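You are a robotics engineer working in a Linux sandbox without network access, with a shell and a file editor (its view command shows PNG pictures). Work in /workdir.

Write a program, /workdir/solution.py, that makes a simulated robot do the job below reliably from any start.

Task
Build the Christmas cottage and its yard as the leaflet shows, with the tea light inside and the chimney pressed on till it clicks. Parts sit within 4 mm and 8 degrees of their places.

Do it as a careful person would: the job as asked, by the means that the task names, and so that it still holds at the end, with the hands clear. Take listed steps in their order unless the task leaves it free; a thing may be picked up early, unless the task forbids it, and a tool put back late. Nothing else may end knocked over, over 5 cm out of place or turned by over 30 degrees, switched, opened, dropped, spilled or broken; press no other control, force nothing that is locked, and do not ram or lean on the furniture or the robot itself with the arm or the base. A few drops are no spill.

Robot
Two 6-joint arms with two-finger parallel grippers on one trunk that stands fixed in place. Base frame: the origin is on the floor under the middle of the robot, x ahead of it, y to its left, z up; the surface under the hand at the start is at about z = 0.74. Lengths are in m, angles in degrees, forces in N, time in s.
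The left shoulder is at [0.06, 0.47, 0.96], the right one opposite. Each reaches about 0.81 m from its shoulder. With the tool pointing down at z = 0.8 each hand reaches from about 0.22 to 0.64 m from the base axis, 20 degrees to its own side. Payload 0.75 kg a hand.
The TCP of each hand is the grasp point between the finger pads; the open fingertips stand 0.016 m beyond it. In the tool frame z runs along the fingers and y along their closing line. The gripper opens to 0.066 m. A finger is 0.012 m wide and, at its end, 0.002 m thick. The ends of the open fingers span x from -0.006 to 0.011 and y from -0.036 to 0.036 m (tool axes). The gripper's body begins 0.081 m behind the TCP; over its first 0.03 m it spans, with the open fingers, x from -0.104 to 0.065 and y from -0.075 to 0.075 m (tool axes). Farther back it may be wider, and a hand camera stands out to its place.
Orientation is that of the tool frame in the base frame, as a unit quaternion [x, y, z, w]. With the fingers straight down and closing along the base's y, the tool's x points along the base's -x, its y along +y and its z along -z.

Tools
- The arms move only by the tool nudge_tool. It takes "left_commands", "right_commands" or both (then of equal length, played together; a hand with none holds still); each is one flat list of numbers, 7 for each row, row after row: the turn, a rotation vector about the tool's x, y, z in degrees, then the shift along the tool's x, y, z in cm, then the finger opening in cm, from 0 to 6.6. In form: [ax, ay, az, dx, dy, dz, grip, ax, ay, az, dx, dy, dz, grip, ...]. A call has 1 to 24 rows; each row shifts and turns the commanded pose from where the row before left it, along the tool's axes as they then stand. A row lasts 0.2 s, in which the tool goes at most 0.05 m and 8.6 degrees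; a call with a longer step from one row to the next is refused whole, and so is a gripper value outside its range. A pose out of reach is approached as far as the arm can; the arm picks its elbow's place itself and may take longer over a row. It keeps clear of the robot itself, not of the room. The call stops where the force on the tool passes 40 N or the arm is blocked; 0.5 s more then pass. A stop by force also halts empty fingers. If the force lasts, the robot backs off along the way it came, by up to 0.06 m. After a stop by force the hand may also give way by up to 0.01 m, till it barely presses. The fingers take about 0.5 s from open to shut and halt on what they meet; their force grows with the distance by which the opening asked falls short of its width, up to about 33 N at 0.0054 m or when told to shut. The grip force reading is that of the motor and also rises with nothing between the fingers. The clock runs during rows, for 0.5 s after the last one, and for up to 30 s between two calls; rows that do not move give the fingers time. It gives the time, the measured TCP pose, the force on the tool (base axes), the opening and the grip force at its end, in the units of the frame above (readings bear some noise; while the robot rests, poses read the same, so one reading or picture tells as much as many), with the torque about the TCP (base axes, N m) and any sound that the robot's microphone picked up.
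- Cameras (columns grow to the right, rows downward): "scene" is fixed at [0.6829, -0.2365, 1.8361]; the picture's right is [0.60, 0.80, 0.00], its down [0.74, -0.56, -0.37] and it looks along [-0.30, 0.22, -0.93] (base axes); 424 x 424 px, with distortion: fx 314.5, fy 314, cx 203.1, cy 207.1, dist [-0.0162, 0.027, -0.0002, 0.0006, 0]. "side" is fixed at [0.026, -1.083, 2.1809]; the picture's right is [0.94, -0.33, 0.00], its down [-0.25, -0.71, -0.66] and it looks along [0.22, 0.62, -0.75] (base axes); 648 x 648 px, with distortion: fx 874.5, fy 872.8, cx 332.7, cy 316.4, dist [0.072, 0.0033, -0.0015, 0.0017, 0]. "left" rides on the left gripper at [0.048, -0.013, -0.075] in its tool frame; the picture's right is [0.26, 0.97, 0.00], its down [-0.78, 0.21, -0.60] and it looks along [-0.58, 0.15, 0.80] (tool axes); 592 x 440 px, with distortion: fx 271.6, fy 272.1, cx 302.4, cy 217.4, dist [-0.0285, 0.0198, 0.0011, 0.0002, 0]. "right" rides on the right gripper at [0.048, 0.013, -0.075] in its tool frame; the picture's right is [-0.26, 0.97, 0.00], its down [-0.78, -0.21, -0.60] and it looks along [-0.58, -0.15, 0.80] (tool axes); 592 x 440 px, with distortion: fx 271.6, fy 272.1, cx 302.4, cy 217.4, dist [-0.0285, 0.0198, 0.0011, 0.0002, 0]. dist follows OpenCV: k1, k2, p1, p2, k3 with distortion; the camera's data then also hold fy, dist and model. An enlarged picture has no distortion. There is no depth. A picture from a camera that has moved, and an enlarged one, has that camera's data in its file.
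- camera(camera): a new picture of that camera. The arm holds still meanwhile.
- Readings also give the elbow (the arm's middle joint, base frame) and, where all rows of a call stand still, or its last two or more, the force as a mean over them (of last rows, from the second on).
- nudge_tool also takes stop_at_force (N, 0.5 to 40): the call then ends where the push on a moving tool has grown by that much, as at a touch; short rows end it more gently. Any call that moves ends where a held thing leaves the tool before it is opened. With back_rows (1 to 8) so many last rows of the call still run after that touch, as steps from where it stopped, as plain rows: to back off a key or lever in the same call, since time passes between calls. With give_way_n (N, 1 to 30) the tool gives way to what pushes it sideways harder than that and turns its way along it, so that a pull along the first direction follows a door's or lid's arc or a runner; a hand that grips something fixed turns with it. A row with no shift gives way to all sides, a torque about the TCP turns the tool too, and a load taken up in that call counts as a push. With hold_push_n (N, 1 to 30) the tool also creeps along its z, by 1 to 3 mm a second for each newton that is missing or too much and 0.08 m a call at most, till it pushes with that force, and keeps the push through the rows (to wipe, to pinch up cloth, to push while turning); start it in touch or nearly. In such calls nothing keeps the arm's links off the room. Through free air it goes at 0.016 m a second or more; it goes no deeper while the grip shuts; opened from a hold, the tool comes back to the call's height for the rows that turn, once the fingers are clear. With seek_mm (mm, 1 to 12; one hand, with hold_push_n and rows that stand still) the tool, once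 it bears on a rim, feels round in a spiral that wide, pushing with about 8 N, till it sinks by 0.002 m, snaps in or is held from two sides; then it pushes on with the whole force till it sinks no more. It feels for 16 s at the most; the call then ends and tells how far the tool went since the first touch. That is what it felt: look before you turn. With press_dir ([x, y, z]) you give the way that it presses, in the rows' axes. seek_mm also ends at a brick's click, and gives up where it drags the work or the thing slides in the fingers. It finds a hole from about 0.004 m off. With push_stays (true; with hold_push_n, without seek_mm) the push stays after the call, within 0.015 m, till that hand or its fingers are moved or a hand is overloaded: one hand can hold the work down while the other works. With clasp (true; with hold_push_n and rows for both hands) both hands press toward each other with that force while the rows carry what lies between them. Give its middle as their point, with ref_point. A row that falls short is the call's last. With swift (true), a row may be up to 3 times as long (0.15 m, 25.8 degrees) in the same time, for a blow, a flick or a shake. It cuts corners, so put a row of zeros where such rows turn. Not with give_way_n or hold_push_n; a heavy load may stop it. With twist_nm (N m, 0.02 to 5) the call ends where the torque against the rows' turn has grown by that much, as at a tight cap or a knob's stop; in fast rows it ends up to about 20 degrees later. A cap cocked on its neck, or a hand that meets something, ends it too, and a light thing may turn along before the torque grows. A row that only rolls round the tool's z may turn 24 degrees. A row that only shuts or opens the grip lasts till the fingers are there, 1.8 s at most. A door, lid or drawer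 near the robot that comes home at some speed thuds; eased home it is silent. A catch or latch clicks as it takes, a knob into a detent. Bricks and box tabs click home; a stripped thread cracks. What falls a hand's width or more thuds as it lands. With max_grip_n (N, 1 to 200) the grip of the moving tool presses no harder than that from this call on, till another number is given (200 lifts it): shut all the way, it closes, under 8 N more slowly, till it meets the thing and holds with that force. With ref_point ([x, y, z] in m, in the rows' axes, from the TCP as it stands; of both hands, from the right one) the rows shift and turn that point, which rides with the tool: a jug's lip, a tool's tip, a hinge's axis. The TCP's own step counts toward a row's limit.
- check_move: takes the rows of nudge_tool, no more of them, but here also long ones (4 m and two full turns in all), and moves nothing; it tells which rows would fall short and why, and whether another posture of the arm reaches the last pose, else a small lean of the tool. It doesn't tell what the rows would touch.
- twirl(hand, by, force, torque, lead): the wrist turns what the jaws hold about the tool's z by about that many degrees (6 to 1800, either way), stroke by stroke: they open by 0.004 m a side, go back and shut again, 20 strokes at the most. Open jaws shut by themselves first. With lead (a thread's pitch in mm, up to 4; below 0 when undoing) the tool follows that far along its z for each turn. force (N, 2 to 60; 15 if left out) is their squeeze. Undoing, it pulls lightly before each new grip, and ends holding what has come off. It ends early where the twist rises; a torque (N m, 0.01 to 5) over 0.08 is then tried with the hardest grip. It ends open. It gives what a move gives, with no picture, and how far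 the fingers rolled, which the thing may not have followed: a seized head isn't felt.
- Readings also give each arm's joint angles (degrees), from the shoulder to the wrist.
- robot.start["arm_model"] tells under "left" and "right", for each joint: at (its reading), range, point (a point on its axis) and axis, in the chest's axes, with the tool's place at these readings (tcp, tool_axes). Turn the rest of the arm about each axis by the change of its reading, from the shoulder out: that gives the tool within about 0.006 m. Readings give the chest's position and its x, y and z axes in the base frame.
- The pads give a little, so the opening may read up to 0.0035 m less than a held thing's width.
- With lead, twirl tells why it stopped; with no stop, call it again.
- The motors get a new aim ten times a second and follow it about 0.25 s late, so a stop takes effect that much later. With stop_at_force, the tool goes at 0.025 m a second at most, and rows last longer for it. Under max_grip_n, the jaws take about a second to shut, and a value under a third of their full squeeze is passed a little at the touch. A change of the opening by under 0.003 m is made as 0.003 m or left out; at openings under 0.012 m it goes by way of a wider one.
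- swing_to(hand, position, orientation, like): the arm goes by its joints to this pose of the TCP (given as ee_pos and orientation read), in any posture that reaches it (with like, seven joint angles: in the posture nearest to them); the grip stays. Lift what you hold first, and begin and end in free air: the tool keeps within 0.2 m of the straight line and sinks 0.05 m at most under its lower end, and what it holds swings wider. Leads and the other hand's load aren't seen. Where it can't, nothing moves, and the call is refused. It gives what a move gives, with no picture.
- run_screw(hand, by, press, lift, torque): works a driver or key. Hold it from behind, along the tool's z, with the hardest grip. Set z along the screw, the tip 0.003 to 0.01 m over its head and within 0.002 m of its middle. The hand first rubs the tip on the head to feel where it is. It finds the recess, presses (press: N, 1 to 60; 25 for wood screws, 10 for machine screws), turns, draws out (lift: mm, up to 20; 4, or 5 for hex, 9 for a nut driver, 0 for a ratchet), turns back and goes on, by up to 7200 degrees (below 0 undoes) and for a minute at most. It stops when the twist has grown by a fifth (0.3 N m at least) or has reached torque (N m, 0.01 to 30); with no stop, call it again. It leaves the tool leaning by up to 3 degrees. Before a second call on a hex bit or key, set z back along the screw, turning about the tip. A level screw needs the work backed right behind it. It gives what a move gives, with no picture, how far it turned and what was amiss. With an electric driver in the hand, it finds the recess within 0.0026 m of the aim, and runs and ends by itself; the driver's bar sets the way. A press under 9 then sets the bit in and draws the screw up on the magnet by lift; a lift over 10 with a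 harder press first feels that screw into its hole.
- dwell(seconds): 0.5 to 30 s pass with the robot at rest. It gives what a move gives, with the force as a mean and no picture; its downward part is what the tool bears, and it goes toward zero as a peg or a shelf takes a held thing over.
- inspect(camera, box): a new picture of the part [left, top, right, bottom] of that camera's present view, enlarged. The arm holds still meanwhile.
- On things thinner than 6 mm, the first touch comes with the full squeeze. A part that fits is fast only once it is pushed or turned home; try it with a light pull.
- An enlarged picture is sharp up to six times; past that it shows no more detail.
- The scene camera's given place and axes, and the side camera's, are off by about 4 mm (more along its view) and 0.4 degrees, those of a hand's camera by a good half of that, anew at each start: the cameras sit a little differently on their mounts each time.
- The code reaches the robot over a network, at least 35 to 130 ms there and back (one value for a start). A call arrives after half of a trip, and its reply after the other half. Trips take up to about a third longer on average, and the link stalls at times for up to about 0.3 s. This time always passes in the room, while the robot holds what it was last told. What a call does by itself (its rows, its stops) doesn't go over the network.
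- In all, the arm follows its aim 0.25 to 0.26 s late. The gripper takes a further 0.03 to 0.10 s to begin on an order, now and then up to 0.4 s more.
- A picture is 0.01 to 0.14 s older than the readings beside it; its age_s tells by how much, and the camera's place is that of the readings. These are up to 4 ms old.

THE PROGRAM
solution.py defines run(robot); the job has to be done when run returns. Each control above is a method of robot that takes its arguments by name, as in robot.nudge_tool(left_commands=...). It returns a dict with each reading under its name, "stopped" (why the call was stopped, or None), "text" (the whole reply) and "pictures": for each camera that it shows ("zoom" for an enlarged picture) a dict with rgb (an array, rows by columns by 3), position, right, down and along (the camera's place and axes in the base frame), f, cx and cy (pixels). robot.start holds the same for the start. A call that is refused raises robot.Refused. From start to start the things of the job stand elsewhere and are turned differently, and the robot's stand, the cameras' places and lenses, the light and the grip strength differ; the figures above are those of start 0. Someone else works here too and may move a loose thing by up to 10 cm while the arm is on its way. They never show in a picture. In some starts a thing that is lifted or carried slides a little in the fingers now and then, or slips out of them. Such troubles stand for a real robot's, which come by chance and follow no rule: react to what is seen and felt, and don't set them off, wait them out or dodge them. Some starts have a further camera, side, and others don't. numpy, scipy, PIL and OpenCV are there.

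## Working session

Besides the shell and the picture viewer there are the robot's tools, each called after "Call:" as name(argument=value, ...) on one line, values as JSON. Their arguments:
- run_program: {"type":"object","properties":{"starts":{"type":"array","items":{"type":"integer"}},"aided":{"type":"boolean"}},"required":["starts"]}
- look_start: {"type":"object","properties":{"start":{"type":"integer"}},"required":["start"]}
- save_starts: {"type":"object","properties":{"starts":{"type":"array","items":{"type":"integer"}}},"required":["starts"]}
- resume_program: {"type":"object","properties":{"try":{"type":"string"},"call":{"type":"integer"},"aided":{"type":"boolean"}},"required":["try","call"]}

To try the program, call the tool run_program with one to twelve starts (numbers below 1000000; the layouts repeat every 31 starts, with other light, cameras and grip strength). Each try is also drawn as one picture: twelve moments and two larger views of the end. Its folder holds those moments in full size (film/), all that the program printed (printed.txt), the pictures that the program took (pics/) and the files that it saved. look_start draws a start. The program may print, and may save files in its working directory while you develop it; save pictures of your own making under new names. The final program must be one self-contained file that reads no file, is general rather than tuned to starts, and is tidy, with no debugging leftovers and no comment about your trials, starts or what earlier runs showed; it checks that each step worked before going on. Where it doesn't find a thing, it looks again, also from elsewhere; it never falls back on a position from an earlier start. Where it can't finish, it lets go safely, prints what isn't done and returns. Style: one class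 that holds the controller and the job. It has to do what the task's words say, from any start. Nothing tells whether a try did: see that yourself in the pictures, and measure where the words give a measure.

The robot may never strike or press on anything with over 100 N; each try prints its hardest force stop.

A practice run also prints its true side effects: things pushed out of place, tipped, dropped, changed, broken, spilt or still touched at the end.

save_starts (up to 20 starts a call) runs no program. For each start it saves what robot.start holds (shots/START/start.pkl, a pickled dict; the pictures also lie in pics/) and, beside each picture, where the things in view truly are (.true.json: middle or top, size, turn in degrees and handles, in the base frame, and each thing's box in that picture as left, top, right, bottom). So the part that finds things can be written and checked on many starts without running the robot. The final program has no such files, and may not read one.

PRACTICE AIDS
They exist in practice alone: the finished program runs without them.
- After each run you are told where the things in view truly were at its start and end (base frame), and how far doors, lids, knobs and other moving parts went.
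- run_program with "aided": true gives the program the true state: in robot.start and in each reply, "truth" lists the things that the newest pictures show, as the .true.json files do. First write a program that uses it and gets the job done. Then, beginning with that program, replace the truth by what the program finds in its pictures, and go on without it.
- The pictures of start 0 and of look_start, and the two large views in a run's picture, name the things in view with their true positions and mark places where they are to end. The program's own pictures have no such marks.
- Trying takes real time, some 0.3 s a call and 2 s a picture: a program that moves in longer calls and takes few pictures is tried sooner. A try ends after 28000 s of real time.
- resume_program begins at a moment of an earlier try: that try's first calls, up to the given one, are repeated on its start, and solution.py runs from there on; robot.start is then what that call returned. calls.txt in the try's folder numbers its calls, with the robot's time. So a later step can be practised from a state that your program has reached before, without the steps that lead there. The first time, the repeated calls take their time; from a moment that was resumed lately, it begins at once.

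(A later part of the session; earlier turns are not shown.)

```bash
cd /workdir && cat src/g_handle.py src/h_job.py
```

```text
    # ------------------------------------------------------------ handling a part

    def confirm(self, arms, focus, close=None):
        """Looks, and gives up the step if a thing of the focus is not where it should be."""
        for name in self.look(arms, focus, close):
            if not self.things[name].holder:
                self.things[name].sure = False
            raise Trouble(f"the {name} is not where it was expected")

    def close_on(self, arm, item, grip):
        """Shuts the fingers on a part, which they centre between them."""
        middle = pose(None, PADS)
        off = twist_between(middle, inverse(arm.tool) @ item.pose @ grip.pose @ middle) * [1, 0, 1, 0, 1, 0]
        self.set_grip(arm, 0, max_grip_n=PARTS[item.kind].squeeze)
        self.log("closed", item.name, arm.opening * 1e3, grip.width * 1e3, off * U)
        if not max(grip.width - 0.009, 0.0012) < arm.opening < grip.width + 0.006:
            item.faults.append(grip.rank)
            self.set_grip(arm, grip.opening)
            return False
        if item.holder:
            item.holder.load = None
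        item.hold, item.holder, item.grip, item.parent = twisted(middle, off) @ inverse(grip.pose @ middle), arm, grip, None
        arm.load, item.done = item, False
        self.clicked &= item.kind != "chimney"
        self.refresh()
        self.rebind(item, self.slopes(None, 0 * Z), spread_of(0.2, 0.5))
        self.unsettle(item, 1.2)
        return True

    def take(self, item, link, back=Z):
        """Comes at a part from above, or from another direction, and lifts it."""
        arm, grip, within, parent = link.arm, altered(link.grip, opening=link.opening), link.grip.pose, item.parent
        arm.grip, item.pose = grip.opening, link.frame
        try:
            self.travel(arm, shifted(item.pose @ within, 0.045 * back), room=[item.pose @ within])
        except Trouble:
            item.faults.append(grip.rank)
            raise
        self.confirm([arm], [parent, item] if parent else [item], skin_of(item))
        self.move(arm, shifted(item.pose @ within, 0.016 * back), pace=0.015)
        self.move(arm, shifted(item.pose @ within, 0.006 * back), pace=0.01)
        self.move(arm, item.pose @ within, pace=0.006)
        self.settle(arm, item.pose @ within, 1.8 * MM, 2)
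        if parent:
            self.unsettle(parent, 2)
        if not self.close_on(arm, item, grip):
            item.sure = False
            raise Trouble(f"the fingers missed the {item.name}")
        self.move(arm, shifted(arm.tool, 0.02 * Z), pace=0.008, rest=0, free=False)
        housed = parent is self.things["base"]
        self.move(arm, shifted(arm.tool, max(0.025, housed * PARTS[item.kind].entry) * Z), pace=0.015, rest=2)

    def scoop(self, item):
        """Takes a fallen wall by an edge under which a finger has room; it comes straight between the fingers as they rise."""
        body, up, obstacles = item.shape.solids[0], Y * np.sign(item.pose[2, 1]), self.others()
        opening, best = 0.03, Record(cost=np.inf)

        def edge_grip(point, inward, side, lean, offset):
            rotation = turn(np.cross(up, inward) * lean * DEG) @ np.c_[np.cross(side * up, inward), side * up, inward]
            return pose(rotation, point - rotation @ [PADS[0], -side * offset, 0.007])

        for plane in body.planes[np.abs(body.planes[:, 1]) < 0.5]:
            ends = body.corners[(body.corners @ plane[:3] + plane[3] > -0.1 * MM) & (body.corners @ up < 0)]
            for share, side, lean, arm in product((0.2, 0.35, 0.5, 0.65, 0.8), (1, -1), range(0, 56, 5), self.arms.values()):
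                edge = ([share, 1 - share] @ ends, -plane[:3], side)
                tool = item.pose @ edge_grip(*edge, lean, opening / 2 - 0.003)
                cost = sum(self.strain(arm, stage) for stage in (tool, backed(tool, 0.045), shifted(tool, 0.09 * Z)))
                cost += (lean / 25) ** 2 + 2 * abs(share - 0.5) - plane[2]
                stages = (arm_things(arm.hand, backed(tool, back), opening) for back in (0, 0.02, 0.045))
                if cost < best.cost and all(gap(pieces[:2], obstacles, MM) >= MM and gap(pieces[2:], obstacles, 0.008) >= 0.008
                                            for pieces in stages):
                    best = Record(cost=cost, arm=arm, frame=item.pose, opening=opening, straight=edge_grip(*edge, 0, 0.002),
                                  grip=Record(pose=inverse(item.pose) @ tool, width=0.01, rank=-1))
        if best.cost == np.inf:
            raise Trouble(f"no finger gets under the {item.name}")
        self.log("SCOOP", best.arm.hand, best.cost, best.straight[:3, 3] * 1e3, (item.pose @ best.grip.pose)[:3, 2], item.pose[:3, 1])
        self.take(item, best, -(item.pose @ best.grip.pose)[:3, 2])
        item.hold, item.grip = inverse(best.straight), altered(PARTS[item.kind].grips[0], rank=-1)
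        self.move(best.arm, shifted(best.arm.tool, 0.045 * Z), pace=0.015, rest=2)
        self.unsettle(item, 3)
        self.look([best.arm], [item], skin_of(item))

    def hand_over(self, item, meeting):
        """Passes the held part to the other hand."""
        giver, taker, opening = item.holder, self.partner(item.holder), item.grip.opening
        item.hold = meeting.hold
        self.travel(giver, meeting.frame @ inverse(item.hold))
        taker.grip = meeting.grip.opening
        self.travel(taker, backed(item.pose @ meeting.grip.pose, 0.06), alone=True)
        self.unsettle(item, 2)
        self.confirm([giver, taker], [item], skin_of(item))
        self.move(taker, backed(item.pose @ meeting.grip.pose, 0.025), pace=0.015)
        self.look([taker], [item])
        self.move(taker, backed(item.pose @ meeting.grip.pose, 0.008), pace=0.01)
        self.move(taker, item.pose @ meeting.grip.pose, pace=0.006)
        self.settle(taker, item.pose @ meeting.grip.pose, 1.5 * MM, 3)
        passed = self.close_on(taker, item, meeting.grip)
        if passed:
            self.set_grip(giver, opening)
        leaving = giver if passed else taker
        self.move(leaving, backed(leaving.tool, 0.06), pace=0.015, rest=2)
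        if not passed:
            raise Trouble(f"the other hand missed the {item.name}")
        self.confirm([giver, taker], [item], skin_of(item))

    def fit_in(self, item, parent, link):
        """Sets the held part into its seat and lets it go. The other hand watches."""
        arm, helper, entry = item.holder, self.partner(item.holder), PARTS[item.kind].entry
        spot, base = inverse(parent.pose) @ link.frame, self.things["base"]
        support = base if parent.name == "roof" else parent
        feet = item.shape.skin[item.shape.skin[:, 2] < item.shape.skin[:, 2].min() + MM]
        wide = np.ptp(feet[:, 0]) > 0.05 and item.kind not in FLAT_FOOTED

        def over(height, aside=0 * Z):
            return shifted(parent.pose @ spot, height * Z + aside) @ inverse(item.hold)

        def error():
            return twist_between(parent.pose @ spot, item.pose)

        def entered():
            heights = (carry(item.pose, feet) - carry(parent.pose @ spot, feet))[:, 2]
            return error()[2] < max(entry - 0.0035, 0.0025) and (item.kind in FLAT_FOOTED or heights.max() < entry - 0.002)

        def look(close=False, size=0):
            mouth = carry(shifted(parent.pose @ spot, entry * Z), item.shape.skin[item.shape.skin[:, 2] < 0.02])
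            self.unsettle(support, min(size, 0.7))
            self.unsettle(item, size)
            self.confirm(watchers, [support, item], np.vstack([mouth, skin_of(item)]) if close else None)

        self.travel(arm, over(entry + 0.03), room=[over(0)])
        busy = [piece for height in (0, entry + 0.03) for piece in arm_things(arm.hand, over(height), link.opening)]
        views = self.viewpoints(helper, [moved(item, shifted(link.frame, height * Z)) for height in (entry, 0)],
                                link.frame[:3, 3] + (entry + feet[0, 2]) * Z, 0.2, over(0)[:3, 1], busy)
        watchers = [helper, arm] if self.watch_from(views, alone=True) else [arm]
        look(size=2)
        link = self.easiest(arm, item, [parent.pose @ spot], self.held_grip(item), entry + 0.01)
        if not link:
            raise Trouble(f"the {item.name} sits badly in the fingers")
        drift = 0 * Z
        for attempt in range(12):
            closing = unit(arm.tool[:3, 1] * [1, 1, 0])
            aside = np.sqrt(max(attempt - 2, 0)) * MM * (1.2 * np.cos(2.4 * attempt) * np.cross(Z, closing)
                                                         + 0.7 * np.sin(2.4 * attempt) * closing)
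            self.move(arm, over(entry + 0.013), pace=0.01, rest=2)
            if attempt % 4 == 0:
                look(close=True)
            for height in (0.008, 0.003):
                self.move(arm, over(entry + height, aside - drift), pace=0.005)
            self.log("hover", error() * U)
            self.move(arm, over(entry - 0.0015, aside - drift), pace=0.003, free=False)
            self.log("touch", error() * U)
            drift += 0.25 * (error()[:3] - aside) * [1, 1, 0]
            self.press(arm, arm.aim, 4, -0.5 * MM * Z)
            self.log("press", error() * U, 4)
            if not (wide or entered()) and error()[2] < entry - 1.2 * MM and norm(error()[:2]) < 1.6 * MM + norm(aside):
                self.press(arm, arm.aim, 2.5, -2.5 * MM * Z)
                self.log("press", error() * U, 10)
            sunk = entered()
            if sunk and wide:
                look(size=1.5)
                self.log("level", error() * U)
            if entered() and self.lower(arm, over, error, look):
                break
            self.move(arm, shifted(arm.tool, (entry + 0.02 - error()[2]) * Z), pace=0.008, rest=0, free=False)
            if sunk or attempt % 4 == 1:
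                look(size=1)
        else:
            raise Trouble(f"the {item.name} doesn't go in")
        self.let_go(arm, link.opening, parent)
        self.unsettle(support, 1)
        self.confirm(watchers, [support, item], skin_of(item))
        self.log("RESULT", item.name, error() * U)

    def lower(self, arm, over, error, look):
        """Lowers a part that has begun to go in; tells whether it got down to its seat."""
        kind = PARTS[arm.load.kind]
        jams, enough = 0, (0.0015, 0.004, 0.005) if kind.round else (0.0015, 0.002, kind.entry / 4)
        while jams < 3:
            height = error()[2] - 0.012 if error()[2] > 0.016 else -0.002 - 0.0015 * jams
            self.move(arm, over(height), pace=0.006, free=False)
            self.log("lower", height * 1e3, error() * U)
            if height < 0 or error()[2] > height + 0.004:
                look(size=0.7)
                self.log("lowered", error() * U)
                if error()[2] < enough[jams]:
                    return True
                if norm(error()[3:]) > 5 * DEG and not kind.round:
                    break
                jams += 1
        return False

    def press_home(self, item):
        """Presses the chimney down with the shut fingers, ever harder, till it is heard to click."""
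        top = item.shape.skin[:, 2].max()
        grips = [Record(pose=grip_pose(Z * (top + 0.006), 0, 0, tilt), width=0, opening=0.006) for tilt in (0, 15, -15, 30, -30, 45, -45)]
        links = [self.easiest(arm, item, ways_round(item.pose, 24), grip, 0.04) for arm in self.arms.values() for grip in grips]
        if not any(links):
            raise Trouble(f"the {item.name} can't be pressed")
        link = min(filter(None, links), key=lambda link: link.cost - 6 * (link.frame @ link.grip.pose)[2, 2] ** 2)
        arm, within = link.arm, inverse(item.pose) @ link.frame @ link.grip.pose
        arm.grip = 0.04
        self.travel(arm, shifted(item.pose @ within, 0.035 * Z), room=[item.pose @ within])
        self.confirm([arm], [self.things["base"], item], skin_of(item))
        arm.grip = 0.004
        for height in (0.01, 0, -0.007):
            self.move(arm, shifted(item.pose @ within, height * Z), pace=0.006, free=height >= 0)
        start, shift = arm.aim, 0 * Z
        for force in (5, 10, 15, 20, 25, 29):
            shift += (item.pose @ within - arm.tool)[:3, 3] * [1, 1, 0]
            reply = self.press(arm, start, force, shift)
            self.log("home", force, (inverse(item.pose) @ arm.tool @ inverse(within))[:3, 3] * 1e3, reply[arm.hand + "_ft_force"])
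            if self.clicked or reply["stopped"] or carry(arm.tool, 0.017 * Z)[2] < item.pose[2, 3] + top - 0.01:
                break
        self.press(arm, start, 0, 0 * Z)
        arm.grip = 0.04
        self.move(arm, shifted(item.pose @ within, 0.035 * Z), pace=0.012, rest=2, free=False)
        self.unsettle(item, 2)
        self.confirm([arm], [self.things["base"], item], skin_of(item))
        self.log("HOME", error := difference(item.kind, self.things["roof"].pose @ flat(0, 0, 60.5), item.pose) * U)

    def set_down(self, item, link):
        """Puts the held part down on level ground."""
        arm = item.holder
        self.travel(arm, shifted(link.frame, 0.04 * Z) @ inverse(item.hold), room=[link.frame @ inverse(item.hold)])
        self.unsettle(item, 2)
        self.look([arm], [item], skin_of(item))
        for height in (0.012, -0.001):
            self.move(arm, shifted(link.frame, height * Z) @ inverse(item.hold), pace=0.006, free=height > 0)
        self.let_go(arm, link.opening)
        self.confirm([arm], [item], skin_of(item))

    def release(self, arm):
        """Lowers the held part where it is, till it or the hand is about to touch something, and lets it go."""
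        tool = arm.tool
        while gap(self.bulk(arm, tool), self.obstacles(arm), 0.003) >= 0.003 and self.strain(arm, tool) < np.inf:
            tool = shifted(tool, -0.003 * Z)
        self.move(arm, tool, pace=0.01)
        self.let_go(arm, arm.load.grip.opening)

    def let_go(self, arm, opening, parent=None):
        """Opens the fingers and draws them up, clear of the part."""
        item = self.unload(arm, spread_of(1.5, 2), parent)
        self.set_grip(arm, opening)
        rise = skin_of(item)[:, 2].max() - carry(arm.tool, PADS)[2] + 0.025
        self.move(arm, shifted(arm.tool, min(rise, 0.04) * Z), pace=0.012, rest=2)

    # ------------------------------------------------------------ the job

    def seated(self, item, parent, spot):
        error = difference(item.kind, parent.pose @ spot, item.pose)
        return not item.holder and norm(error[:2]) < 3 * MM and abs(error[2]) < 3.5 * MM and norm(error[3:]) < 6 * DEG

    def plan_for(self, item, seat):
        return self.plan(item, ways_round(seat, PARTS[item.kind].turns), PARTS[item.kind].entry + 0.02)

    def plan_aside(self, item):
        """A plan that takes a part away from the base, to stand or lie there."""
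        for around in ([0.45, -0.5], [0.45, -0.3], [0.4, 0.4], [0.3, -0.3], [0.3, 0.3]):
            for place in islice(self.free_places(item, np.array(around), 0.04), 1):
                level, goals = skin_of(moved(item, place))[:, 2].min(), ways_round(place, 12) * (item.kind in FLAT_FOOTED)
                for yaw in range(0, 360, 30) if item.kind not in ("tea light", "roof") else ():
                    for frame in ways_round(flat(0, 0, 0, yaw) @ pose(turn(X * (104 if "tree" in item.kind else 92) * DEG)), 4):
                        lying = moved(item, frame)
                        goals.append(shifted(frame, np.r_[(place[:3, 3] - middle_of(lying))[:2], level - skin_of(lying)[:, 2].min()]))
                plan = self.plan(item, goals, 0.04, final=False)
                if plan:
                    return plan
        return None

    def bring(self, item, planner):
        """Gets a part into the hand that can take it to its goal, and gives the last link of the plan, if there is one."""
        for _ in range(8):
            plan = planner()
            if not plan and (item.holder or item.kind not in PANELS or item.pose[2, 2] > 0.98):
                return None
            if not plan:
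                self.scoop(item)
            elif not item.holder:
                self.take(item, plan.start)
            elif plan.meeting:
                self.hand_over(item, plan.meeting)
            elif not plan.stopover:
                return plan.end
            elif plan.board:
                self.fit_in(item, plan.board, plan.end)
            else:
                self.set_down(item, plan.end)
        raise Trouble(f"the {item.name} doesn't get into a useful grip")

    def recover(self):
        """After some trouble: takes the hands up out of the work, and makes sure of the robot's command."""
        for arm in self.arms.values():
            if gap(self.bulk(arm, arm.tool), self.others(arm.load), 0.015) < 0.015 or not arm.synced:
                path = self.raised(arm, next(self.exits(arm, arm.tool, 0.008)), arm.tool[2, 3] + 0.05)
                self.follow(arm, path[1:] or path, 0.015, free=False)
            if not arm.synced:
                self.swing(arm, tool_at(arm.hand, arm.joints))

    def persist(self, step, *arguments):
        """Tries a step till it says that it is done; a board that has been lost is found again first."""
        reason = "it doesn't stay done"
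        for _ in range(TRIES):
            try:
                for board in map(self.things.get, BOARDS):
                    for index in range(len(OUTLOOKS)):
                        if not board.sure:
                            self.find_board(board, self.outlook(index))
                if step(*arguments):
                    return
            except Trouble as trouble:
                reason = trouble
                self.log("TROUBLE", trouble)
                self.recover()
                self.doubt()
        raise Trouble(reason)

    def build(self, name, parent, spot):
        """Does one step of the leaflet; tells whether the part is now in its place."""
        item, parent = self.things[name], self.things[parent]
        self.empty_hands(item)
        self.locate(parent)
        self.locate(item)
        if not self.seated(item, parent, spot):
            link = self.bring(item, lambda: self.plan_for(item, parent.pose @ spot))
            if link:
                self.fit_in(item, parent, link)
            else:
                self.make_room(item, parent.pose @ spot)
        if name == "chimney" and not self.clicked and self.seated(item, parent, spot):
            self.press_home(item)
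        item.done = self.seated(item, parent, spot) and (name != "chimney" or self.clicked)
        if item.done:
            self.put(item, item.pose, SEATED, parent)
        return item.done

    def lay_aside(self, item):
        """Puts a part out of the way."""
        self.empty_hands(item)
        self.locate(item)
        self.log("ASIDE", item.name)
        link = self.bring(item, lambda: self.plan_aside(item))
        if not link:
            item.sure = bool(item.holder)
            raise Trouble(f"no grip gets hold of the {item.name}")
        self.set_down(item, link)
        return True

    def empty_hands(self, kept=None):
        """Puts down whatever else a hand still holds."""
        for arm in self.arms.values():
            if arm.load and arm.load is not kept:
                self.lay_aside(arm.load)
        return True

    def make_room(self, item, seat):
        """For a part that can't be taken to its seat: lays aside a neighbour that hinders it, or else the part itself."""
        for other in map(self.things.get, LOOSE + ("snowman", "lamp")):
            if not (item.holder or other is item or other.done) and gap([other], [item, moved(item, seat)], 0.09) < 0.09:
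                frame, other.pose = other.pose, NOWHERE
                hinders, other.pose = self.plan_for(item, seat), frame
                if hinders:
                    return self.lay_aside(other)
        return self.lay_aside(item)

    def hemmed_in(self, shift):
        """The loose parts that the cottage would put out of reach before their turn, were the base slid by that much."""
        base, room, items = self.things["base"], self.fixed, []
        home, base.pose = base.pose, shifted(base.pose, shift)
        seats, built = {"base": base.pose}, []
        for name, parent, spot in STEPS:
            item, seats[name] = self.things[name], seats[parent] @ spot
            if name in LOOSE[1:] and gap([item], built + [base], 0.1) < 0.1:
                self.fixed = room + built
                plan = self.plan_for(item, seats[name])
                if not plan or plan.start.cost > 5:
                    items.append(item)
            built.append(thing(item.kind, seats[name]))
        self.fixed, base.pose = room, home
        return items

    def in_the_way(self, shift, items):
        """Those of these things that the base would come too near, were it slid by that much."""
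        base = self.things["base"]
        swept = [moved(base, shifted(base.pose, share * shift)) for share in (1, 0.75, 0.5, 0.25)]
        return (item for item in items if gap(swept, [item], 0.012) < np.clip(gap([base], [item], 0.012) - 2 * MM, -5 * MM, 0.01))

    def best_shift(self, names):
        """The shift that takes the base past these things, as near as can be to where both hands reach all of it."""
        base, table = self.things["base"], self.fixed[0].shape.solids[0]
        near = table.low[0] - 0.02 + base.pose[0, 3] - skin_of(base)[:, 0].min()
        ideal = np.array([max(near, 0.375), 0.04, base.pose[2, 3]]) - base.pose[:3, 3]
        shifts = sorted(ideal + lattice((0.01 * X, 20), (0.01 * Y, 12)), key=lambda shift: norm((shift - ideal) * [1.5, 1, 1]))
        return next((shift for shift in shifts
                     if shift[0] >= ideal[0] and not any(self.in_the_way(shift, map(self.things.get, names)))), 0 * Z)

    def clear_way(self):
        """Lays aside the loose parts that lean on the base, keep it from being slid, or would be hemmed in by it."""
        loose = [self.things[name] for name in LOOSE]
        for item in loose[1:]:
            with suppress(Trouble):
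                self.locate(item)
        shift, free = self.best_shift(BOARDS[1:] + LOOSE), self.best_shift(BOARDS[1:])
        shift = free if norm(free - shift) > 0.025 else shift * (norm(shift) > 0.025)
        leaning = [item for item in loose[1:] if gap([self.things["base"]], [item], 0.003) < 0.003]
        for item in {item.name: item for item in (*leaning, *self.in_the_way(shift, loose), *self.hemmed_in(shift))}.values():
            if self.plan_aside(item):
                with suppress(Trouble):
                    self.persist(self.lay_aside, item)

    def draw_base(self):
        """Slides the base by its ring toward where both hands reach all of it; tells whether it was there already."""
        self.empty_hands()
        base, shift = self.things["base"], self.best_shift(BOARDS[1:] + LOOSE)
        self.log("drag", base.pose[:3, 3], shift)
        if norm(shift) < 0.025:
            return True
        ring = shifted(base.pose @ flat(0, 35), -0.003 * unit(shift))
        choices = [(self.strain(arm, tool) + self.strain(arm, shifted(tool, shift)) + ((tilt - 15) / 25) ** 2
                    + 3 * norm(np.cross(tool[:3, 1], unit(shift))) ** 2, arm, tool)
                   for arm in self.arms.values() for spin in range(0, 360, 15) for tilt in (0, 15, 30, 45)
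                   for tool in [ring @ grip_pose(Z * 5 * MM * np.sin(tilt * DEG), 0, spin, tilt)]]
        cost, arm, tool = next((choice for choice in sorted(choices, key=lambda choice: choice[0]) if all(
            gap(arm_things(choice[1].hand, shifted(choice[2], share * shift), WIDE), self.others(base, self.fixed[0]), 0.01) >= 0.01
            for share in (0, 0.5, 1))), (np.inf, None, None))
        if cost == np.inf:
            return True
        within, arm.grip = inverse(base.pose) @ tool, WIDE
        self.travel(arm, shifted(tool, 0.05 * Z), room=[tool, shifted(tool, shift)])
        self.confirm([arm], [base])
        self.move(arm, shifted(base.pose @ within, 0.015 * Z), pace=0.015)
        self.move(arm, shifted(base.pose @ within, 0.005 * Z), pace=0.01)
        self.move(arm, shifted(base.pose @ within, -0.001 * Z), pace=0.005, free=False)
        self.set_grip(arm, 0, max_grip_n=200)
        for item in map(self.things.get, LOOSE):
            item.sure &= gap([base], [item], 0.012) >= 0.012
        start = arm.tool
        self.log("ring", arm.opening * 1e3)
        if arm.opening > 0.04:
            low = shifted(start, -0.003 * Z)
            self.follow(arm, self.line(arm, low, shifted(low, shift + 0.008 * unit(shift)), 0.01), 0.012, free=False)
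            self.relocate(base, shifted(base.pose, (arm.tool - start)[:3, 3] * [1, 1, 0]), ROUGHLY)
        self.set_grip(arm, WIDE)
        self.move(arm, shifted(arm.tool, 0.08 * Z), rest=2)
        self.confirm([arm], [base])
        return False

    def review(self):
        """Looks the whole work over from both sides, and notes which parts don't show in their places."""
        base, shares = self.things["base"], {}
        parts = self.family(base)[1:]
        for arm in self.arms.values():
            if self.watch_from(self.viewpoints(arm, self.family(base), base.pose[:3, 3] + 0.03 * Z, 0.3, elevation=50)):
                for item in parts:
                    self.unsettle(item, 1)
                for name, share in self.observe(self.enlarge(self.shoot(arm.hand), skin_of(base)), self.family(base)).items():
                    shares[name] = max(share, shares.get(name, 0))
        for name, parent, spot in STEPS:
            item = self.things[name]
            self.log("REVIEW", name, shares.get(name, -1.0), difference(item.kind, self.things[parent].pose @ spot, item.pose) * U)
            item.sure = shares.get(name, 1) > 0.4
            item.done = item.sure and self.seated(item, self.things[parent], spot)
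        return True

    def assemble(self):
        self.survey()
        self.log("SURVEYED")
        for _ in range(2):
            self.clear_way()
            with suppress(Trouble):
                self.persist(self.draw_base)
        for _ in range(2):
            for stage in LEAFLET:
                for step in self.left_of(stage):
                    with suppress(Trouble):
                        self.persist(self.build, *step)
                for step in self.left_of(stage):
                    self.persist(self.build, *step)
            self.persist(self.review)
            if not self.left_of(STEPS):
                break

    def left_of(self, steps):
        return [step for step in steps if step[0] not in self.things or not self.things[step[0]].done]

    def finish(self):
        """Puts down what the hands still hold, and takes them clear."""
        with suppress(Trouble):
            self.persist(self.empty_hands)
        for arm in self.arms.values():
            if arm.load:
                with suppress(Trouble):
                    self.release(arm)
        for arm in [*self.arms.values()] * 2:
            self.withdraw(arm)

    def work(self):
        try:
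            self.assemble()
        except (Trouble, self.robot.Refused) as trouble:
            print(f"Stopped: {trouble}.")
        self.finish()
        missing = [name for name, _, _ in self.left_of(STEPS)]
        print(f"Not in place: {', '.join(missing)}." if missing else "The cottage and its yard are built.")
```

```bash
cd /workdir && cat src/e_plan.py | cut -c1-200
```

```text
    # ------------------------------------------------------------ planning ways

    def partner(self, arm):
        return next(other for other in self.arms.values() if other is not arm)

    def strain(self, arm, tool):
        """How awkward a posture is: infinite where the arm can't take it."""
        joints = self.joints_to(arm, tool)
        if joints is None or np.any(joints < JOINT_LOW + 6 * DEG) or np.any(joints > JOINT_HIGH - 6 * DEG):
            return np.inf
        _, _, elbow, roll, wrist, _ = joints / DEG
        if elbow < 26 or wrist < 12 or abs(roll) > 120:
            return np.inf
        return (max(55 - elbow, 0) / 20) ** 2 + (max(35 - wrist, 0) / 20) ** 2

    def bulk(self, arm, tool):
        """The arm with its load, were its tool there."""
        load = [thing(arm.load.kind, tool @ arm.load.hold)] if arm.load else []
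        return arm_things(arm.hand, tool, max(arm.opening, arm.grip)) + load

    def obstacles(self, arm):
        other = self.partner(arm)
        return self.others(arm.load) + arm_things(other.hand, other.tool, other.opening)

    def passable(self, arm, path, margin):
        """Whether a path keeps a margin from everything; near its ends the margin is less."""
        obstacles, tools = self.obstacles(arm), [self.true_tool(arm, joints) for joints in path]
        gone = np.cumsum([0] + [norm(twist_between(*pair) * [1, 1, 1, 0.12, 0.12, 0.12]) for pair in zip(tools, tools[1:])])
        ends = [max(gap(self.bulk(arm, tool), obstacles, margin), 0) - 3 * MM for tool in (tools[0], tools[-1])]
        needed = np.minimum(margin, np.minimum(ends[0] + 8 * margin * gone, ends[1] + 8 * margin * (gone[-1] - gone)))
        return all(gap(self.bulk(arm, tool), obstacles, need) >= need for tool, need in zip(tools, needed) if need > 0)

    def raised(self, arm, path, height):
        """A path led on up to a height, drawn in toward the shoulder as far as the reach demands."""
        tool, path = self.true_tool(arm, path[-1]), list(path)
        inward = unit((shoulder(arm.hand) - tool[:3, 3]) * [1, 1, 0])
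        while tool[2, 3] < height:
            options = [shifted(tool, 0.02 * Z + inward * step) for step in np.arange(0, 0.05, 0.004)]
            tool = next((option for option in options if self.strain(arm, option) < np.inf), None)
            if tool is None:
                break
            path.append(self.joints_to(arm, tool))
        return path

    def exits(self, arm, tool, margin):
        """Short straight paths from a pose to where the arm can rise freely; the last of them stays where it is."""
        for shift in [0 * Z] + [distance * way for distance in (0.03, 0.06, 0.1) for way in (-tool[:3, 2], -X, X, -Y, Y)]:
            stages = [shifted(tool, share * shift) for share in np.linspace(0, 1, 1 + round(norm(shift) / 0.01))]
            if all(self.strain(arm, stage) < np.inf for stage in stages[1:]):
                path = [self.joints_to(arm, stage) for stage in stages]
                if self.passable(arm, self.raised(arm, path, stages[-1][2, 3] + 0.09), margin):
                    yield path
        yield [self.joints_to(arm, tool)]

    def route(self, arm, goal, margin):
        """A free path of the joints to a pose of the tool, or None."""
        def joined(first, second):
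            for detour, height in product(([], [self.joints_to(arm, self.rest_pose(arm))]), (0, 0.88, 0.93, 0.98, 1.03, 1.08)):
                path, last = self.raised(arm, first, height), self.raised(arm, second, height)[::-1]
                for joints in detour + last[:1]:
                    span = joints - path[-1]
                    count = int(max(norm(span[:3]) / (3 * DEG), norm(span[3:]) / (6 * DEG))) + 1
                    path += [path[-1] + span * (index + 1) / count for index in range(count)]
                if self.passable(arm, path + last[1:], margin):
                    return path[1:] + last[1:]
            return None

        path = joined([arm.joints], [self.joints_to(arm, goal)])
        for ends in () if path else product(islice(self.exits(arm, arm.tool, margin), 2), islice(self.exits(arm, goal, margin), 1)):
            path = path or joined(*ends)
        return path

    def rest_pose(self, arm):
        return pose(DOWN, [0.25, 0.36 * SIDE[arm.hand], 1.04])

    def travel(self, arm, goal, alone=False, room=()):
        """Takes the tool to a pose. The other arm makes way if it is near the path, or near these further poses."""
        if self.joints_to(arm, goal) is None:
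            raise Trouble("a place is out of reach")
        other = self.partner(arm)
        path = self.route(arm, goal, 0.025)
        if not alone and (not path or any(gap(self.bulk(arm, tool), self.bulk(other, other.tool), 0.03) < 0.03
                                          for tool in (goal, *room))):
            if not self.withdraw(other) and self.withdraw(arm):
                self.withdraw(other)
            path = self.route(arm, goal, 0.025)
        for margin in (0.02, 0.012, 0.005):
            path = path or self.route(arm, goal, margin)
        if not path:
            raise Trouble("there is no free way")
        if self.follow(arm, path, rest=2)["stopped"]:
            raise Trouble("the arm was stopped on its way")

    def withdraw(self, arm):
        """Takes an arm out of the way; tells whether that worked."""
        with suppress(Trouble):
            self.travel(arm, self.rest_pose(arm), alone=True)
            return True
        return False

    def settle(self, arm, goal, slack, tries=4):
        """Corrects the tool till its pads are within some slack of their goal."""
        for _ in range(tries):
            error = lever(arm.tool[:3, :3] @ PADS) @ twist_between(arm.tool, goal)
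            if norm(error[:3]) < slack and norm(error[3:]) < 1.5 * DEG:
                break
            self.move(arm, goal)

    def viewpoints(self, arm, items, target, distance, axis=None, busy=(), elevation=35):
        """Poses from which a hand sees some things, if it can be along a level axis, each with its cost."""
        rows = np.vstack([np.c_[carry(item.pose, item.shape.patches[::4, :3]), item.shape.patches[::4, 3:6] @ item.pose[:3, :3].T]
                          for item in items])
        choices, views = [], []
        for azimuth in range(0, 360, 15):
            askew = 0 if axis is None else 2 * (1 - abs(turn(Z * azimuth * DEG)[:, 0] @ unit(axis * [1, 1, 0])))
            for slope in (25, 35, 47, 60):
                for scale in (1, 1.3, 1.6, 2):
                    tool = eye_pose(arm, target, distance * scale, slope, azimuth)
                    choices.append((self.strain(arm, tool) + askew + ((slope - elevation) / 35) ** 2 + 2 * (scale - 1), tool))
        others = self.others(*map(self.things.get, {item.name for item in items})) + list(busy)
        for cost, tool in sorted(choices, key=lambda choice: choice[0]):
            if cost >= min([view.cost + 1.5 for view in views] + [12]):
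                break
            if gap(arm_things(arm.hand, tool, WIDE), others + items, 0.03) >= 0.03:
                eye = (tool @ arm.lens)[:3, 3]
                rays = rows[:, :3] - eye
                weight = np.maximum(-(unit(rays) * rows[:, 3:]).sum(1), 0) / (0.02 + norm(rows[:, :3] - target))
                hidden = np.average(cast(others, eye, unit(rays))[0] < norm(rays) - 2 * MM, weights=weight + 1e-12)
                views.append(Record(arm=arm, tool=tool, cost=cost + 6 * hidden))
        return views

    def watch_from(self, views, alone=False):
        """Takes a hand to the best of these viewpoints to which there is a way. Gives its arm, or None."""
        for view in sorted(views, key=lambda view: view.cost)[:8]:
            if not alone or self.route(view.arm, view.tool, 0.02):
                view.arm.grip = WIDE
                self.travel(view.arm, view.tool, alone)
                return view.arm
        return None

    # ------------------------------------------------------------ planning grips

    def held_grip(self, item):
        return altered(item.grip, pose=inverse(item.hold))

    def easiest(self, arm, item, frames, grip, rise, bound=np.inf):
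        """Of several poses of a part, the one that is easiest to reach with this grip, as a link of a plan, or None.

        Where the open fingers have no room, a narrower opening is tried.
        """
        obstacles, best = self.others(item), None
        tools = [(frame, frame @ grip.pose) for frame in frames]
        choices = [(self.strain(arm, tool) + (1 + tool[2, 2]) + 4 * tool[2, 1] ** 2, frame, tool)
                   for frame, tool in tools if tool[2, 2] < (0.2 if item.holder else 0.05) and abs(tool[2, 1]) < 0.5]
        for effort, frame, tool in sorted(choices, key=lambda choice: choice[0]):
            if effort >= bound:
                break
            effort += self.strain(arm, shifted(tool, rise * Z))
            for cost, opening in ((effort, grip.opening), (effort + 1, grip.width + 9 * MM), (effort + 4, grip.width + 4.5 * MM)):
                for height in (0.003 if item.holder else 0, 0.015, 0.04):
                    if cost < bound:
                        pieces = arm_things(arm.hand, shifted(tool, height * Z), opening)
                        far = gap(pieces[2:], obstacles + [moved(item, frame)], 0.03)
                        near = min(gap(pieces[:2], obstacles, 0.007), 2 * gap(pieces[:2], [moved(item, frame)], 0.004)) if far > 0.008 else 0
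                        cost += (1 - near / 0.007) ** 2 + 2 * (1 - far / 0.03) ** 2 if near > 0.001 else np.inf
                if cost < bound:
                    bound, best = cost, Record(arm=arm, grip=grip, frame=frame, opening=opening, cost=cost)
        return best

    def free_places(self, item, around, margin):
        """Upright poses of a part on level ground and away from other things, those nearest to a point first."""
        table, supports = self.fixed[0].shape.solids[0], self.supports()
        places, rim = TABLE_GRID[::4, ::4].reshape(-1, 3), item.shape.radius + margin / 2
        places = places[np.all((places > table.low + rim)[:, :2] & (places < table.high - rim)[:, :2], 1)]
        heights = ground(supports, places[:, None] + lattice((X, 1), (Y, 1)) * item.shape.radius)
        places = np.c_[places[:, :2], heights[:, 0]][np.ptp(heights, axis=1) < MM]
        for place in places[np.argsort(norm(places[:, :2] - around[:2]))]:
            probe = [moved(item, pose(None, place + (0.004 - item.shape.skin[:, 2].min()) * Z))]
            if gap(probe, supports, 0.003) >= 0.003 and gap(probe, self.others(item, *supports), margin) >= margin:
                yield shifted(probe[0].pose, -0.004 * Z)

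    def stopovers(self, item):
        """Where a part can be stood to be taken anew, on level ground or in a free hole: what bears it, and its pose."""
        if item.kind in FLAT_FOOTED:
            spots = [carry(self.things["base"].pose, -0.06 * Y), [0.3, -0.05], [0.3, 0.05], [0.42, 0], [0.36, -0.25], [0.36, 0.25]]
            return [(None, frame) for around in spots for frame in islice(self.free_places(item, np.array(around), 0.02), 1)]
        holes = [(self.things[name], self.things[name].pose @ flat(*spot)) for name, spots in
                 (("base", YARD_HOLES), ("board", BOARD_HOLES)) for spot in spots.values() if item.kind in spots]
        return [(board, frame) for board, frame in holes if norm(frame[:3, 3] - item.pose[:3, 3]) > 0.01
                and gap([moved(item, frame)], self.others(item, board, self.fixed[0]), 0.005) >= 0.005]

    def meeting(self, item, giver, taker):
        """How one hand can pass a part to the other: the cost, the part's pose and both grips, or None."""
        def hand(link, grip, back, opening):
            pieces = arm_things(link.arm.hand, backed(grip, back), opening)
            return pieces[:3] + pieces[4:]

        second, choices = taker.grip.pose, []
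        for spin in range(0, 360, 30 if PARTS[item.kind].round else 360):
            first = flat(0, 0, 0, spin) @ giver.grip.pose
            room = 0.015 * (first[:3, 2] @ second[:3, 2] < 0.55)
            for back in (0, 0.015, 0.035):
                if room > 0.004:
                    room = gap(hand(giver, first, 0, giver.grip.width), hand(taker, second, back, taker.grip.opening), room)
                if room > 0.004:
                    room = gap(hand(giver, first, back, giver.grip.opening), hand(taker, second, 0, taker.grip.width), room)
            if room > 0.004:
                choices.append((4 * (1 - room / 0.015) ** 2, first))
        best, obstacles = None, self.others(item)
        for cramp, first in sorted(choices, key=lambda choice: choice[0])[:3]:
            pairs = ((giver.arm, first), (taker.arm, second))
            merit = sum(ATTITUDES @ grip[:3, 2] @ [0.25, -0.5 * SIDE[arm.hand], -0.83] for arm, grip in pairs)
            for attitude in ATTITUDES[np.argsort(-merit)[:25]]:
                for place in ((0.33, 0, 1.0), (0.28, 0, 0.93), (0.4, 0, 1.05), (0.33, -0.15, 0.98), (0.33, 0.15, 1.02)):
                    frame = pose(attitude, place - attitude @ item.shape.middle)
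                    cost = cramp + sum(self.strain(arm, backed(frame @ grip, back)) for arm, grip in pairs for back in (0, 0.06))
                    if cost < (best.cost - 0.1 if best else np.inf):
                        bodies = [arm_things(arm.hand, frame @ grip, WIDE) for arm, grip in pairs]
                        if (gap(bodies[0] + bodies[1] + [moved(item, frame)], obstacles, 0.03) >= 0.03
                                and gap(bodies[0][2:], bodies[1][2:], 0.025) >= 0.025):
                            best = Record(cost=cost, frame=frame, hold=inverse(first), grip=taker.grip)
        return best

    def plan(self, item, goals, rise, final=True):
        """The next step in taking a part to one of some poses, or None.

        That is one grip for the whole way, or the first of some grips by the hands in turn, or a grip with which
        the part is stood somewhere else and taken anew. A hold that has failed counts as worse. Unless the goal is
        final, any last grip will do.
        """
        kind, arms, care = PARTS[item.kind], list(self.arms.values()), 1 if final else 0.1
        grips = [altered(grip, cost=grip.cost + 1.5 * item.faults.count(grip.rank)) for grip in kind.grips]
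        held = item.holder and Record(arm=item.holder, cost=0, grip=self.held_grip(item))
        choices = [(arm, grip) for grip in grips for arm in arms]
        source = Record(frames=ways_round(item.pose, kind.turns if kind.round else 1), rise=0.04, links={})
        goal, meetings = Record(frames=goals, rise=rise, links={}), {}

        def link(place, arm, grip):
            if held and place is source:
                return held
            if (arm.hand, id(grip)) not in place.links:
                place.links[arm.hand, id(grip)] = self.easiest(arm, item, place.frames, grip, place.rise, 12)
            return place.links[arm.hand, id(grip)]

        def direct(first, second, weight, best):
            for arm, grip in [(held.arm, held.grip)] if held and first is source else choices:
                cost = weight * grip.cost
                start = cost < best.cost and link(first, arm, grip)
                end = start and cost + start.cost < best.cost and link(second, arm, grip)
                if end and cost + start.cost + end.cost < best.cost:
                    best = Record(start=start, end=end, meeting=None, stopover=False, cost=cost + start.cost + end.cost)
            return best

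        def passing(giver, taker):
            if (id(giver), id(taker)) not in meetings:
                meetings[id(giver), id(taker)] = self.meeting(item, giver, taker)
            return meetings[id(giver), id(taker)]

        best = direct(source, goal, care, Record(start=None, cost=np.inf))
        if best.start and (held or best.cost < HANDOVER_COST + 1):
            return best
        starts = [held] if held else list(filter(None, (link(source, *choice) for choice in choices)))
        ends = list(filter(None, (link(goal, arm, grip) for arm, grip in choices if starts and care * grip.cost < 6)))
        for board, frame in self.stopovers(item) if ends and final else ():
            stop, toll = Record(frames=ways_round(frame, 12), rise=0.04, links={}), STOPOVER_COST + 2 * bool(board)
            there = direct(source, stop, 1 if board else 0.2, Record(start=None, cost=best.cost - toll))
            onward = there.start and direct(stop, goal, care, Record(start=None, cost=best.cost - toll - there.cost))
            if onward and onward.start:
                best = altered(there, stopover=True, board=board, cost=toll + there.cost + onward.cost)
        chains = [(start, end) for start in starts for end in ends if start.arm is not end.arm]
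        aids = {arm.hand: [Record(arm=self.partner(arm), grip=grip) for grip in grips if abs(grip.pose[2, 2]) < 0.6]
                for arm in arms}
        chains += [(start, aid, end) for start in sorted(starts, key=lambda start: start.cost)[:4]
                   for end in sorted((end for end in ends if end.arm is start.arm), key=lambda end: end.cost + end.grip.cost)[:3]
                   for aid in aids[start.arm.hand]]
        costs = [links[0].cost + HANDOVER_COST * (len(links) - 1) + links[-1].cost + care * links[-1].grip.cost for links in chains]
        for cost, links in sorted(zip(costs, chains), key=lambda chain: chain[0]):
            if cost > best.cost - 0.5 or len(meetings) > 3000:
                break
            for giver, taker in zip(links, links[1:]):
                cost = cost + passing(giver, taker).cost if cost < best.cost and passing(giver, taker) else np.inf
            if cost < best.cost:
                best = Record(start=links[0], end=links[-1], meeting=passing(*links[:2]), stopover=False, cost=cost)
        return best if best.start else None
```

```bash
cd /workdir && cat src/f_find.py | cut -c1-200
```

```text
    # ------------------------------------------------------------ finding the kit

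    def family(self, item):
        """The item and all that stands on it."""
        return [item] + [member for other in self.things.values() if other.parent is item for member in self.family(other)]

    def supports(self):
        """The table and the boards."""
        return self.fixed[:1] + [self.things[name] for name in BOARDS]

    def relocate(self, item, frame, spread, parent=None):
        """Notes that the item, with all that stands on it, is somewhere else."""
        members, change = self.family(item), frame @ inverse(item.pose)
        self.put(item, frame, spread, parent)
        for member in members[1:]:
            self.put(member, change @ member.pose, SEATED, member.parent)

    def measure_table(self, shot):
        """Finds the table's edges, and so the wall to its left and the laden side table to its right."""
        proof = evidence(shot.views[0], [thing("backdrop", flat(550, 0, 520))])
        row, column, plain = cells(proof, TABLE_GRID)
        cost = proof.cost[row, column]
        green = plain & (cost[..., MATERIAL["table"]] < np.minimum(cost[..., MATERIAL["hand"]], 1.4))
        green = ndimage.binary_opening(green, iterations=3)
        (right, top), (left, _) = np.percentile(TABLE_GRID[green][:, 1:] / MM, [0.5, 99.5], axis=0)
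        near = np.percentile(TABLE_GRID[0, green.argmax(1)[green.any(1)], 0], 20) / MM
        self.fixed = [fixture(box("table", (near, 1200), (right, left), (top - 30, top))),
                      fixture(box("snow", (0, 1200), (left + 18, left + 100), (top - 30, top + 600), False)), BENCH,
                      fixture(box("hand", (near - 100, 1200), (right - 600, right - 20), (top - 30, top), False)),
                      fixture(box("hand", (near - 100, 1200), (right - 600, right - 130), (top, top + 120), False))]

    def measure_leaflet(self, shots):
        """Rules out the space in which the leaflet stands: the largest patch of the table that is hidden in all shots."""
        seen, bare = np.zeros((2,) + TABLE_GRID.shape[:2], bool)
        for shot in shots:
            proof = evidence(self.aimed(shot).views[0], self.others())
            row, column, plain = cells(proof, TABLE_GRID)
            seen |= plain
            bare |= plain & (proof.cost[row, column, MATERIAL["table"]] < 1.2)
        inside = (outside(self.fixed[0].shape.solids[0], TABLE_GRID - 0.02 * Z + 0.05 * Y) < 0) & (TABLE_GRID[..., 1] > -0.2)
        hidden = seen & inside & ~ndimage.binary_opening(bare, iterations=2) & (TABLE_GRID[..., 0] < 0.9)
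        labels, count = ndimage.label(ndimage.binary_opening(hidden, np.ones((9, 9))))
        if count:
            patch = TABLE_GRID[labels == 1 + np.bincount(labels.ravel())[1:].argmax()] / MM
            foot = patch[patch[:, 0] < patch[:, 0].min() + 120]
            foot = foot[ConvexHull(foot[:, :2]).vertices]
            self.fixed.append(fixture(solid("hand", [point + [x, y, z] for point in foot for y in (-15, 15)
                                                     for x, z in ((-8, 0), (80, 320), (300, 320), (300, 0))], False)))

    def options(self, item, shots, near=None, reach=0.16):
        """Where the shots' colours suggest that a thing is: anywhere on the table, or near a point."""
        members, table = self.family(item), self.fixed[0].shape.solids[0]
        proofs = [evidence(view, self.others(*members)) for shot in shots for view in self.aimed(shot).views[1:] or shot.views]
        region = np.c_[table.low[:2], np.minimum(table.high[:2], [0.62 if item.kind in BOARDS else 0.82, 1])]
        if near is not None:
            region = np.clip(near[:2], region[:, 0], region[:, 1])[:, None] + [-reach, reach]
        supports, least = (self.fixed[:1], -0.2) if item.kind in BOARDS else (self.supports(), -1)
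        scale, distinct = np.array([1, 1, 2, 0.04, 0.04, 0.04]), []
        for option in likely_poses(proofs, members, supports, region, stances(item.kind), least):
            borne = outside(table, carry(option.pose, item.shape.middle) * [1, 1, 0] + [0, 0.01, TABLE_TOP - 0.015]) < 0
            if borne and option.share > 0.1 and all(norm(difference(item.kind, option.pose, other.pose) * scale) > 0.015 for other in distinct):
                distinct.append(option)
        return distinct

    def find_board(self, item, shots, near=None):
        """Finds the base, the rack or the board; the edges of it and of what stands on it tell which way round it is."""
        options, best = self.options(item, shots, near), Record(share=0.6, pose=None)
        turned = [option.pose @ flat(0, 0, 0, yaw) for option in options[:2] for yaw in (90, 180, 270)]
        before = item.pose
        for frame in [option.pose for option in options[:4]] + turned + [option.pose for option in options[4:12]]:
            self.relocate(item, frame, ROUGHLY)
            fits = [self.fit(shot, self.family(item)) for shot in shots]
            share = sum(fit.found.sum() for fit in fits) / (sum(fit.seen.sum() for fit in fits) + 30)
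            if share > best.share:
                best = Record(share=share, pose=frame)
            if share > 0.72:
                break
        item.sure = best.pose is not None
        self.relocate(item, best.pose if item.sure else before, ROUGHLY)
        if item.sure:
            self.observe_all(shots, self.family(item))

    def overview(self, *corners):
        """The scene camera's picture, enlarged round these points of the table, or else over each half of it."""
        shot = self.shoot("scene")
        for points in [corners] if corners else [[(x, y * side, 0.76) for x in (0.26, 0.76) for y in (-0.1, 0.6)] for side in (1, -1)]:
            self.enlarge(shot, np.array(points))
        return shot

    def outlook(self, index):
        """Pictures of the whole table from the scene camera and from both hands, which look from elsewhere each time."""
        for arm in self.arms.values():
            x, y, distance, elevation, azimuth = OUTLOOKS[index % len(OUTLOOKS)]
            side = SIDE[arm.hand]
            tool = eye_pose(arm, np.array([x, y * side, 0.75]), distance, elevation, -azimuth * side)
            if arm.synced:
                self.travel(arm, tool)
            else:
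                self.swing(arm, tool)
        return [self.overview(), *map(self.shoot, SIDE)]

    def spot(self, item, shots, wrong=()):
        """Notes where a loose part most likely is, leaving out the places where it was looked for in vain."""
        options = [option for option in self.options(item, shots) if option.share > 0.2
                   and all(norm(carry(option.pose, item.shape.middle) - place) > 0.04 for place in wrong)]
        self.relocate(item, options[0].pose if options else NOWHERE, spread_of(5, 10))
        return bool(options)

    def survey(self):
        """Finds the table, the boards with their stock, and roughly the loose parts."""
        for arm in self.arms.values():
            self.calibrate(arm)
        for name in BOARDS + LOOSE:
            item = self.add(name, name, NOWHERE, SEATED)
            for member, kind, place in STOCK.get(name, ()):
                self.add(member, kind, NOWHERE @ flat(*place), SEATED, item)
        first = self.overview()
        for index in range(len(OUTLOOKS)):
            shots = self.outlook(index)
            if not self.fixed:
                self.measure_table(shots[0])
            for name in BOARDS:
                if not self.things[name].sure:
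                    self.find_board(self.things[name], shots)
            if all(self.things[name].sure for name in BOARDS):
                break
        else:
            raise Trouble("the base, the rack or the board can't be found")
        self.observe_all(shots)
        self.measure_table(self.aimed(shots[0]))
        shots += [first] + self.outlook(index + 1)
        self.observe_all(shots[-3:])
        self.measure_leaflet(shots)
        for name in LOOSE:
            self.spot(self.things[name], shots)

    def pinpoint(self, item):
        """Looks closely from two sides at where a part is thought to be, and finds just how it lies there."""
        target, shots, axis = middle_of(item), [], None
        box_around = target + lattice(*[(step * (item.shape.radius + 0.02), 1) for step in np.eye(3)]) * [1, 1, 0.6]
        for _ in range(2):
            arm = self.watch_from([view for arm in self.arms.values() if not arm.load
                                   for view in self.viewpoints(arm, [item], target, 0.14 + item.shape.radius, axis, elevation=45)])
            if arm:
                shots.append(self.shoot(arm.hand))
                self.observe_all(shots[-1:])
                axis = np.cross(Z, target - self.enlarge(shots[-1], box_around).views[0].pose[:3, 3])
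        shots.append(self.overview(*box_around))
        views, best = [shot.views[-1] for shot in shots], Record(merit=0.9, pose=None)
        options = self.options(item, shots, target, 0.05)
        for option in options[:5] + [Record(pose=item.pose, share=0.35, score=options[0].score if options else 1)]:
            upright = option.pose[2, 2] > 0.9999
            spread = spread_of((4, 4, 1), (0.7, 0.7, 5)) if upright else spread_of((4, 4, 2), 8)
            fit = align(views, self.others(item), [moved(item, option.pose)], spread, np.zeros(6), (16, 10, 6, 4))
            share = fit.found[0] / (fit.seen[0] + 10)
            merit = share + option.share * option.score / (options or [option])[0].score
            self.note("%.2f/%.2f/%.2f" % (option.share, option.score * 1e3, share))
            if merit > best.merit and share > 0.3:
                best = Record(merit=merit, pose=twisted(option.pose, fit.change))
        item.sure = best.pose is not None
        if item.sure:
            self.relocate(item, best.pose, spread_of(2, 3))
            if item.kind == "post":
                self.find_grooves(item, views)
        return shots

    def find_grooves(self, item, views):
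        """Turns a post's pose till its grooves lie where the views show dark stripes."""
        frames, depths = ways_round(item.pose, 4), np.zeros(4)
        stripes = np.array([[(9, y, z) for z in range(6, 62, 4)] for y in (-5.5, 0, 5.5)]) * MM
        for index, view in product(range(4), views):
            eye, points = view.pose[:3, 3], carry(frames[index], stripes)
            rays = (points - eye).reshape(-1, 3)
            bare = (cast(self.others(item) + view.hands, eye, unit(rays))[0] > norm(rays)).reshape(3, -1).all(0)
            left, middle, right = np.log(colours_at(view.rgb, project(view, points)).sum(2) + 1)
            facing = max(-unit(rays[0]) @ frames[index][:3, 0], 0)
            depths[index] += facing ** 2 * np.clip(np.minimum(left, right) - middle - 0.13, -0.13, 0.13) @ bare
        self.note("grooves %s" % depths)
        item.pose = frames[np.argmax(depths + np.roll(depths, -1))]

    def locate(self, item):
        """Finds a part unless its pose is known: first where it was, then all over the table."""
        wrong = []
        for index in range(len(OUTLOOKS) + 2):
            if not item.sure and item.pose[2, 3] > 0:
                wrong.append(middle_of(item))
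                self.pinpoint(item)
            if item.sure:
                return
            shots = self.outlook(index)
            self.observe_all(shots)
            self.spot(item, shots, wrong[1:])
        raise Trouble(f"the {item.name} can't be found")

    def look(self, arms, focus, close=None):
        """Corrects the estimate by these hands' pictures, enlarged round some points if they are given.

        A thing of the focus that doesn't show well where it is expected is looked for around there. Gives those not found.
        """
        shots = [self.shoot(arm.hand) if close is None else self.enlarge(self.shoot(arm.hand), close) for arm in arms]
        shares = self.observe_all(shots)
        for item in focus:
            if self.seek(shots, item):
                shares.update(self.observe_all(shots, self.family(item)))
        return [item.name for item in focus if shares.get(item.name, 1) < 0.5]

    def seek(self, shots, item):
        """Tries the ways in which a thing may have slid, and takes one that fits the shots clearly better, if any."""
        members, (pivot, twists) = self.family(item), self.leeway(item)
        others = self.others(*members)

        def fitted(twist):
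            change = twisted(pivot, twist) @ inverse(pivot)
            first, *borne = (moved(member, change @ member.pose) for member in members)
            root = 2.5 * lever((first.pose - pivot)[:3, 3]) @ twists
            fit = align([self.aimed(shot).views[0 if item.kind in BOARDS else -1] for shot in shots], others + borne, [first],
                        root @ root.T + spread_of(0.4, 0.2), np.zeros(6), (12, 7, 4, 2.5) if twist.any() else (4, 2.5))
            return Record(pose=twisted(first.pose, fit.change), found=fit.found[0], share=(fit.found[0] + 15) / (fit.seen[0] + 20))

        if fitted(np.zeros(6)).share > (0.86 if item.holder else 0.74):
            return False
        for shot in shots:
            if len(shot.views) == 1 and item.kind not in BOARDS:
                self.enlarge(shot, skin_of(item))
        present = fitted(np.zeros(6))
        fits = [fitted(size * twist) for twist in twists.T for size in (-16, -12, -8, -4, 4, 8, 12, 16)
                if abs(size) * norm(twist * np.repeat([1, 2 * item.shape.radius], 3)) > 2.5 * MM]
        best = max([present] + [fit for fit in fits if fit.found >= present.found and not self.buried(item, fit.pose)],
                   key=lambda fit: fit.share - norm((fit.pose - item.pose)[:3, 3]) / 0.5)
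        self.note("%.2f>%.2f" % (present.share, best.share))
        if best.share < max(present.share + 0.12 / len(shots), 0.55):
            return False
        change = twisted(item.pose, difference(item.kind, item.pose, best.pose)) @ inverse(item.pose)
        for member in members:
            member.pose = change @ member.pose
        if item.holder:
            item.hold = inverse(item.holder.tool) @ item.pose
        self.unsettle(item, 2)
        return True

    def buried(self, item, frame):
        """Whether more of a thing than its pegs would be in the ground, were it there."""
        points = carry(frame, item.shape.skin[item.shape.skin[:, 2] >= 0])
        return np.any(points[:, 2] < ground(self.supports(), points) - 3 * MM)

    def leeway(self, item):
        """A pivot, and as columns the twists about it by which a thing may slide a little, in the fingers or where it stands."""
        if not item.holder:
            spread = spread_of((1, 1, 0), (0, 0, 0.4)) if item.kind in BOARDS else spread_of(0.7, 1)
            return pose(None, item.pose[:3, 3]), np.sqrt(spread)
        closing = item.holder.tool[:3, 1]
        level = unit(np.cross(closing, Z))
        return (pose(None, carry(item.holder.tool, PADS)),
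                both(np.c_[level, closing, np.cross(level, closing)]) @ np.sqrt(spread_of((1, 0.2, 1), (0.5, 1.5, 0.5))))

    def unsettle(self, item, size):
        """Allows for a thing's having slid by about that many millimetres."""
        pivot, twists = self.leeway(item)
        axes = item.holder.tool[:3, :3] if item.holder else np.eye(3)
        root = size * both(axes.T) @ lever((item.pose - pivot)[:3, 3]) @ twists
        self.loosen(item, root @ root.T)

    def doubt(self):
        """Allows for the boards' having been nudged, and for the arms' being less well known than was thought."""
        for name in BOARDS:
            self.unsettle(self.things[name], 3)
        for arm in self.arms.values():
            self.spread[arm.slot, arm.slot] += 0.02 * ARM_SPREAD
```

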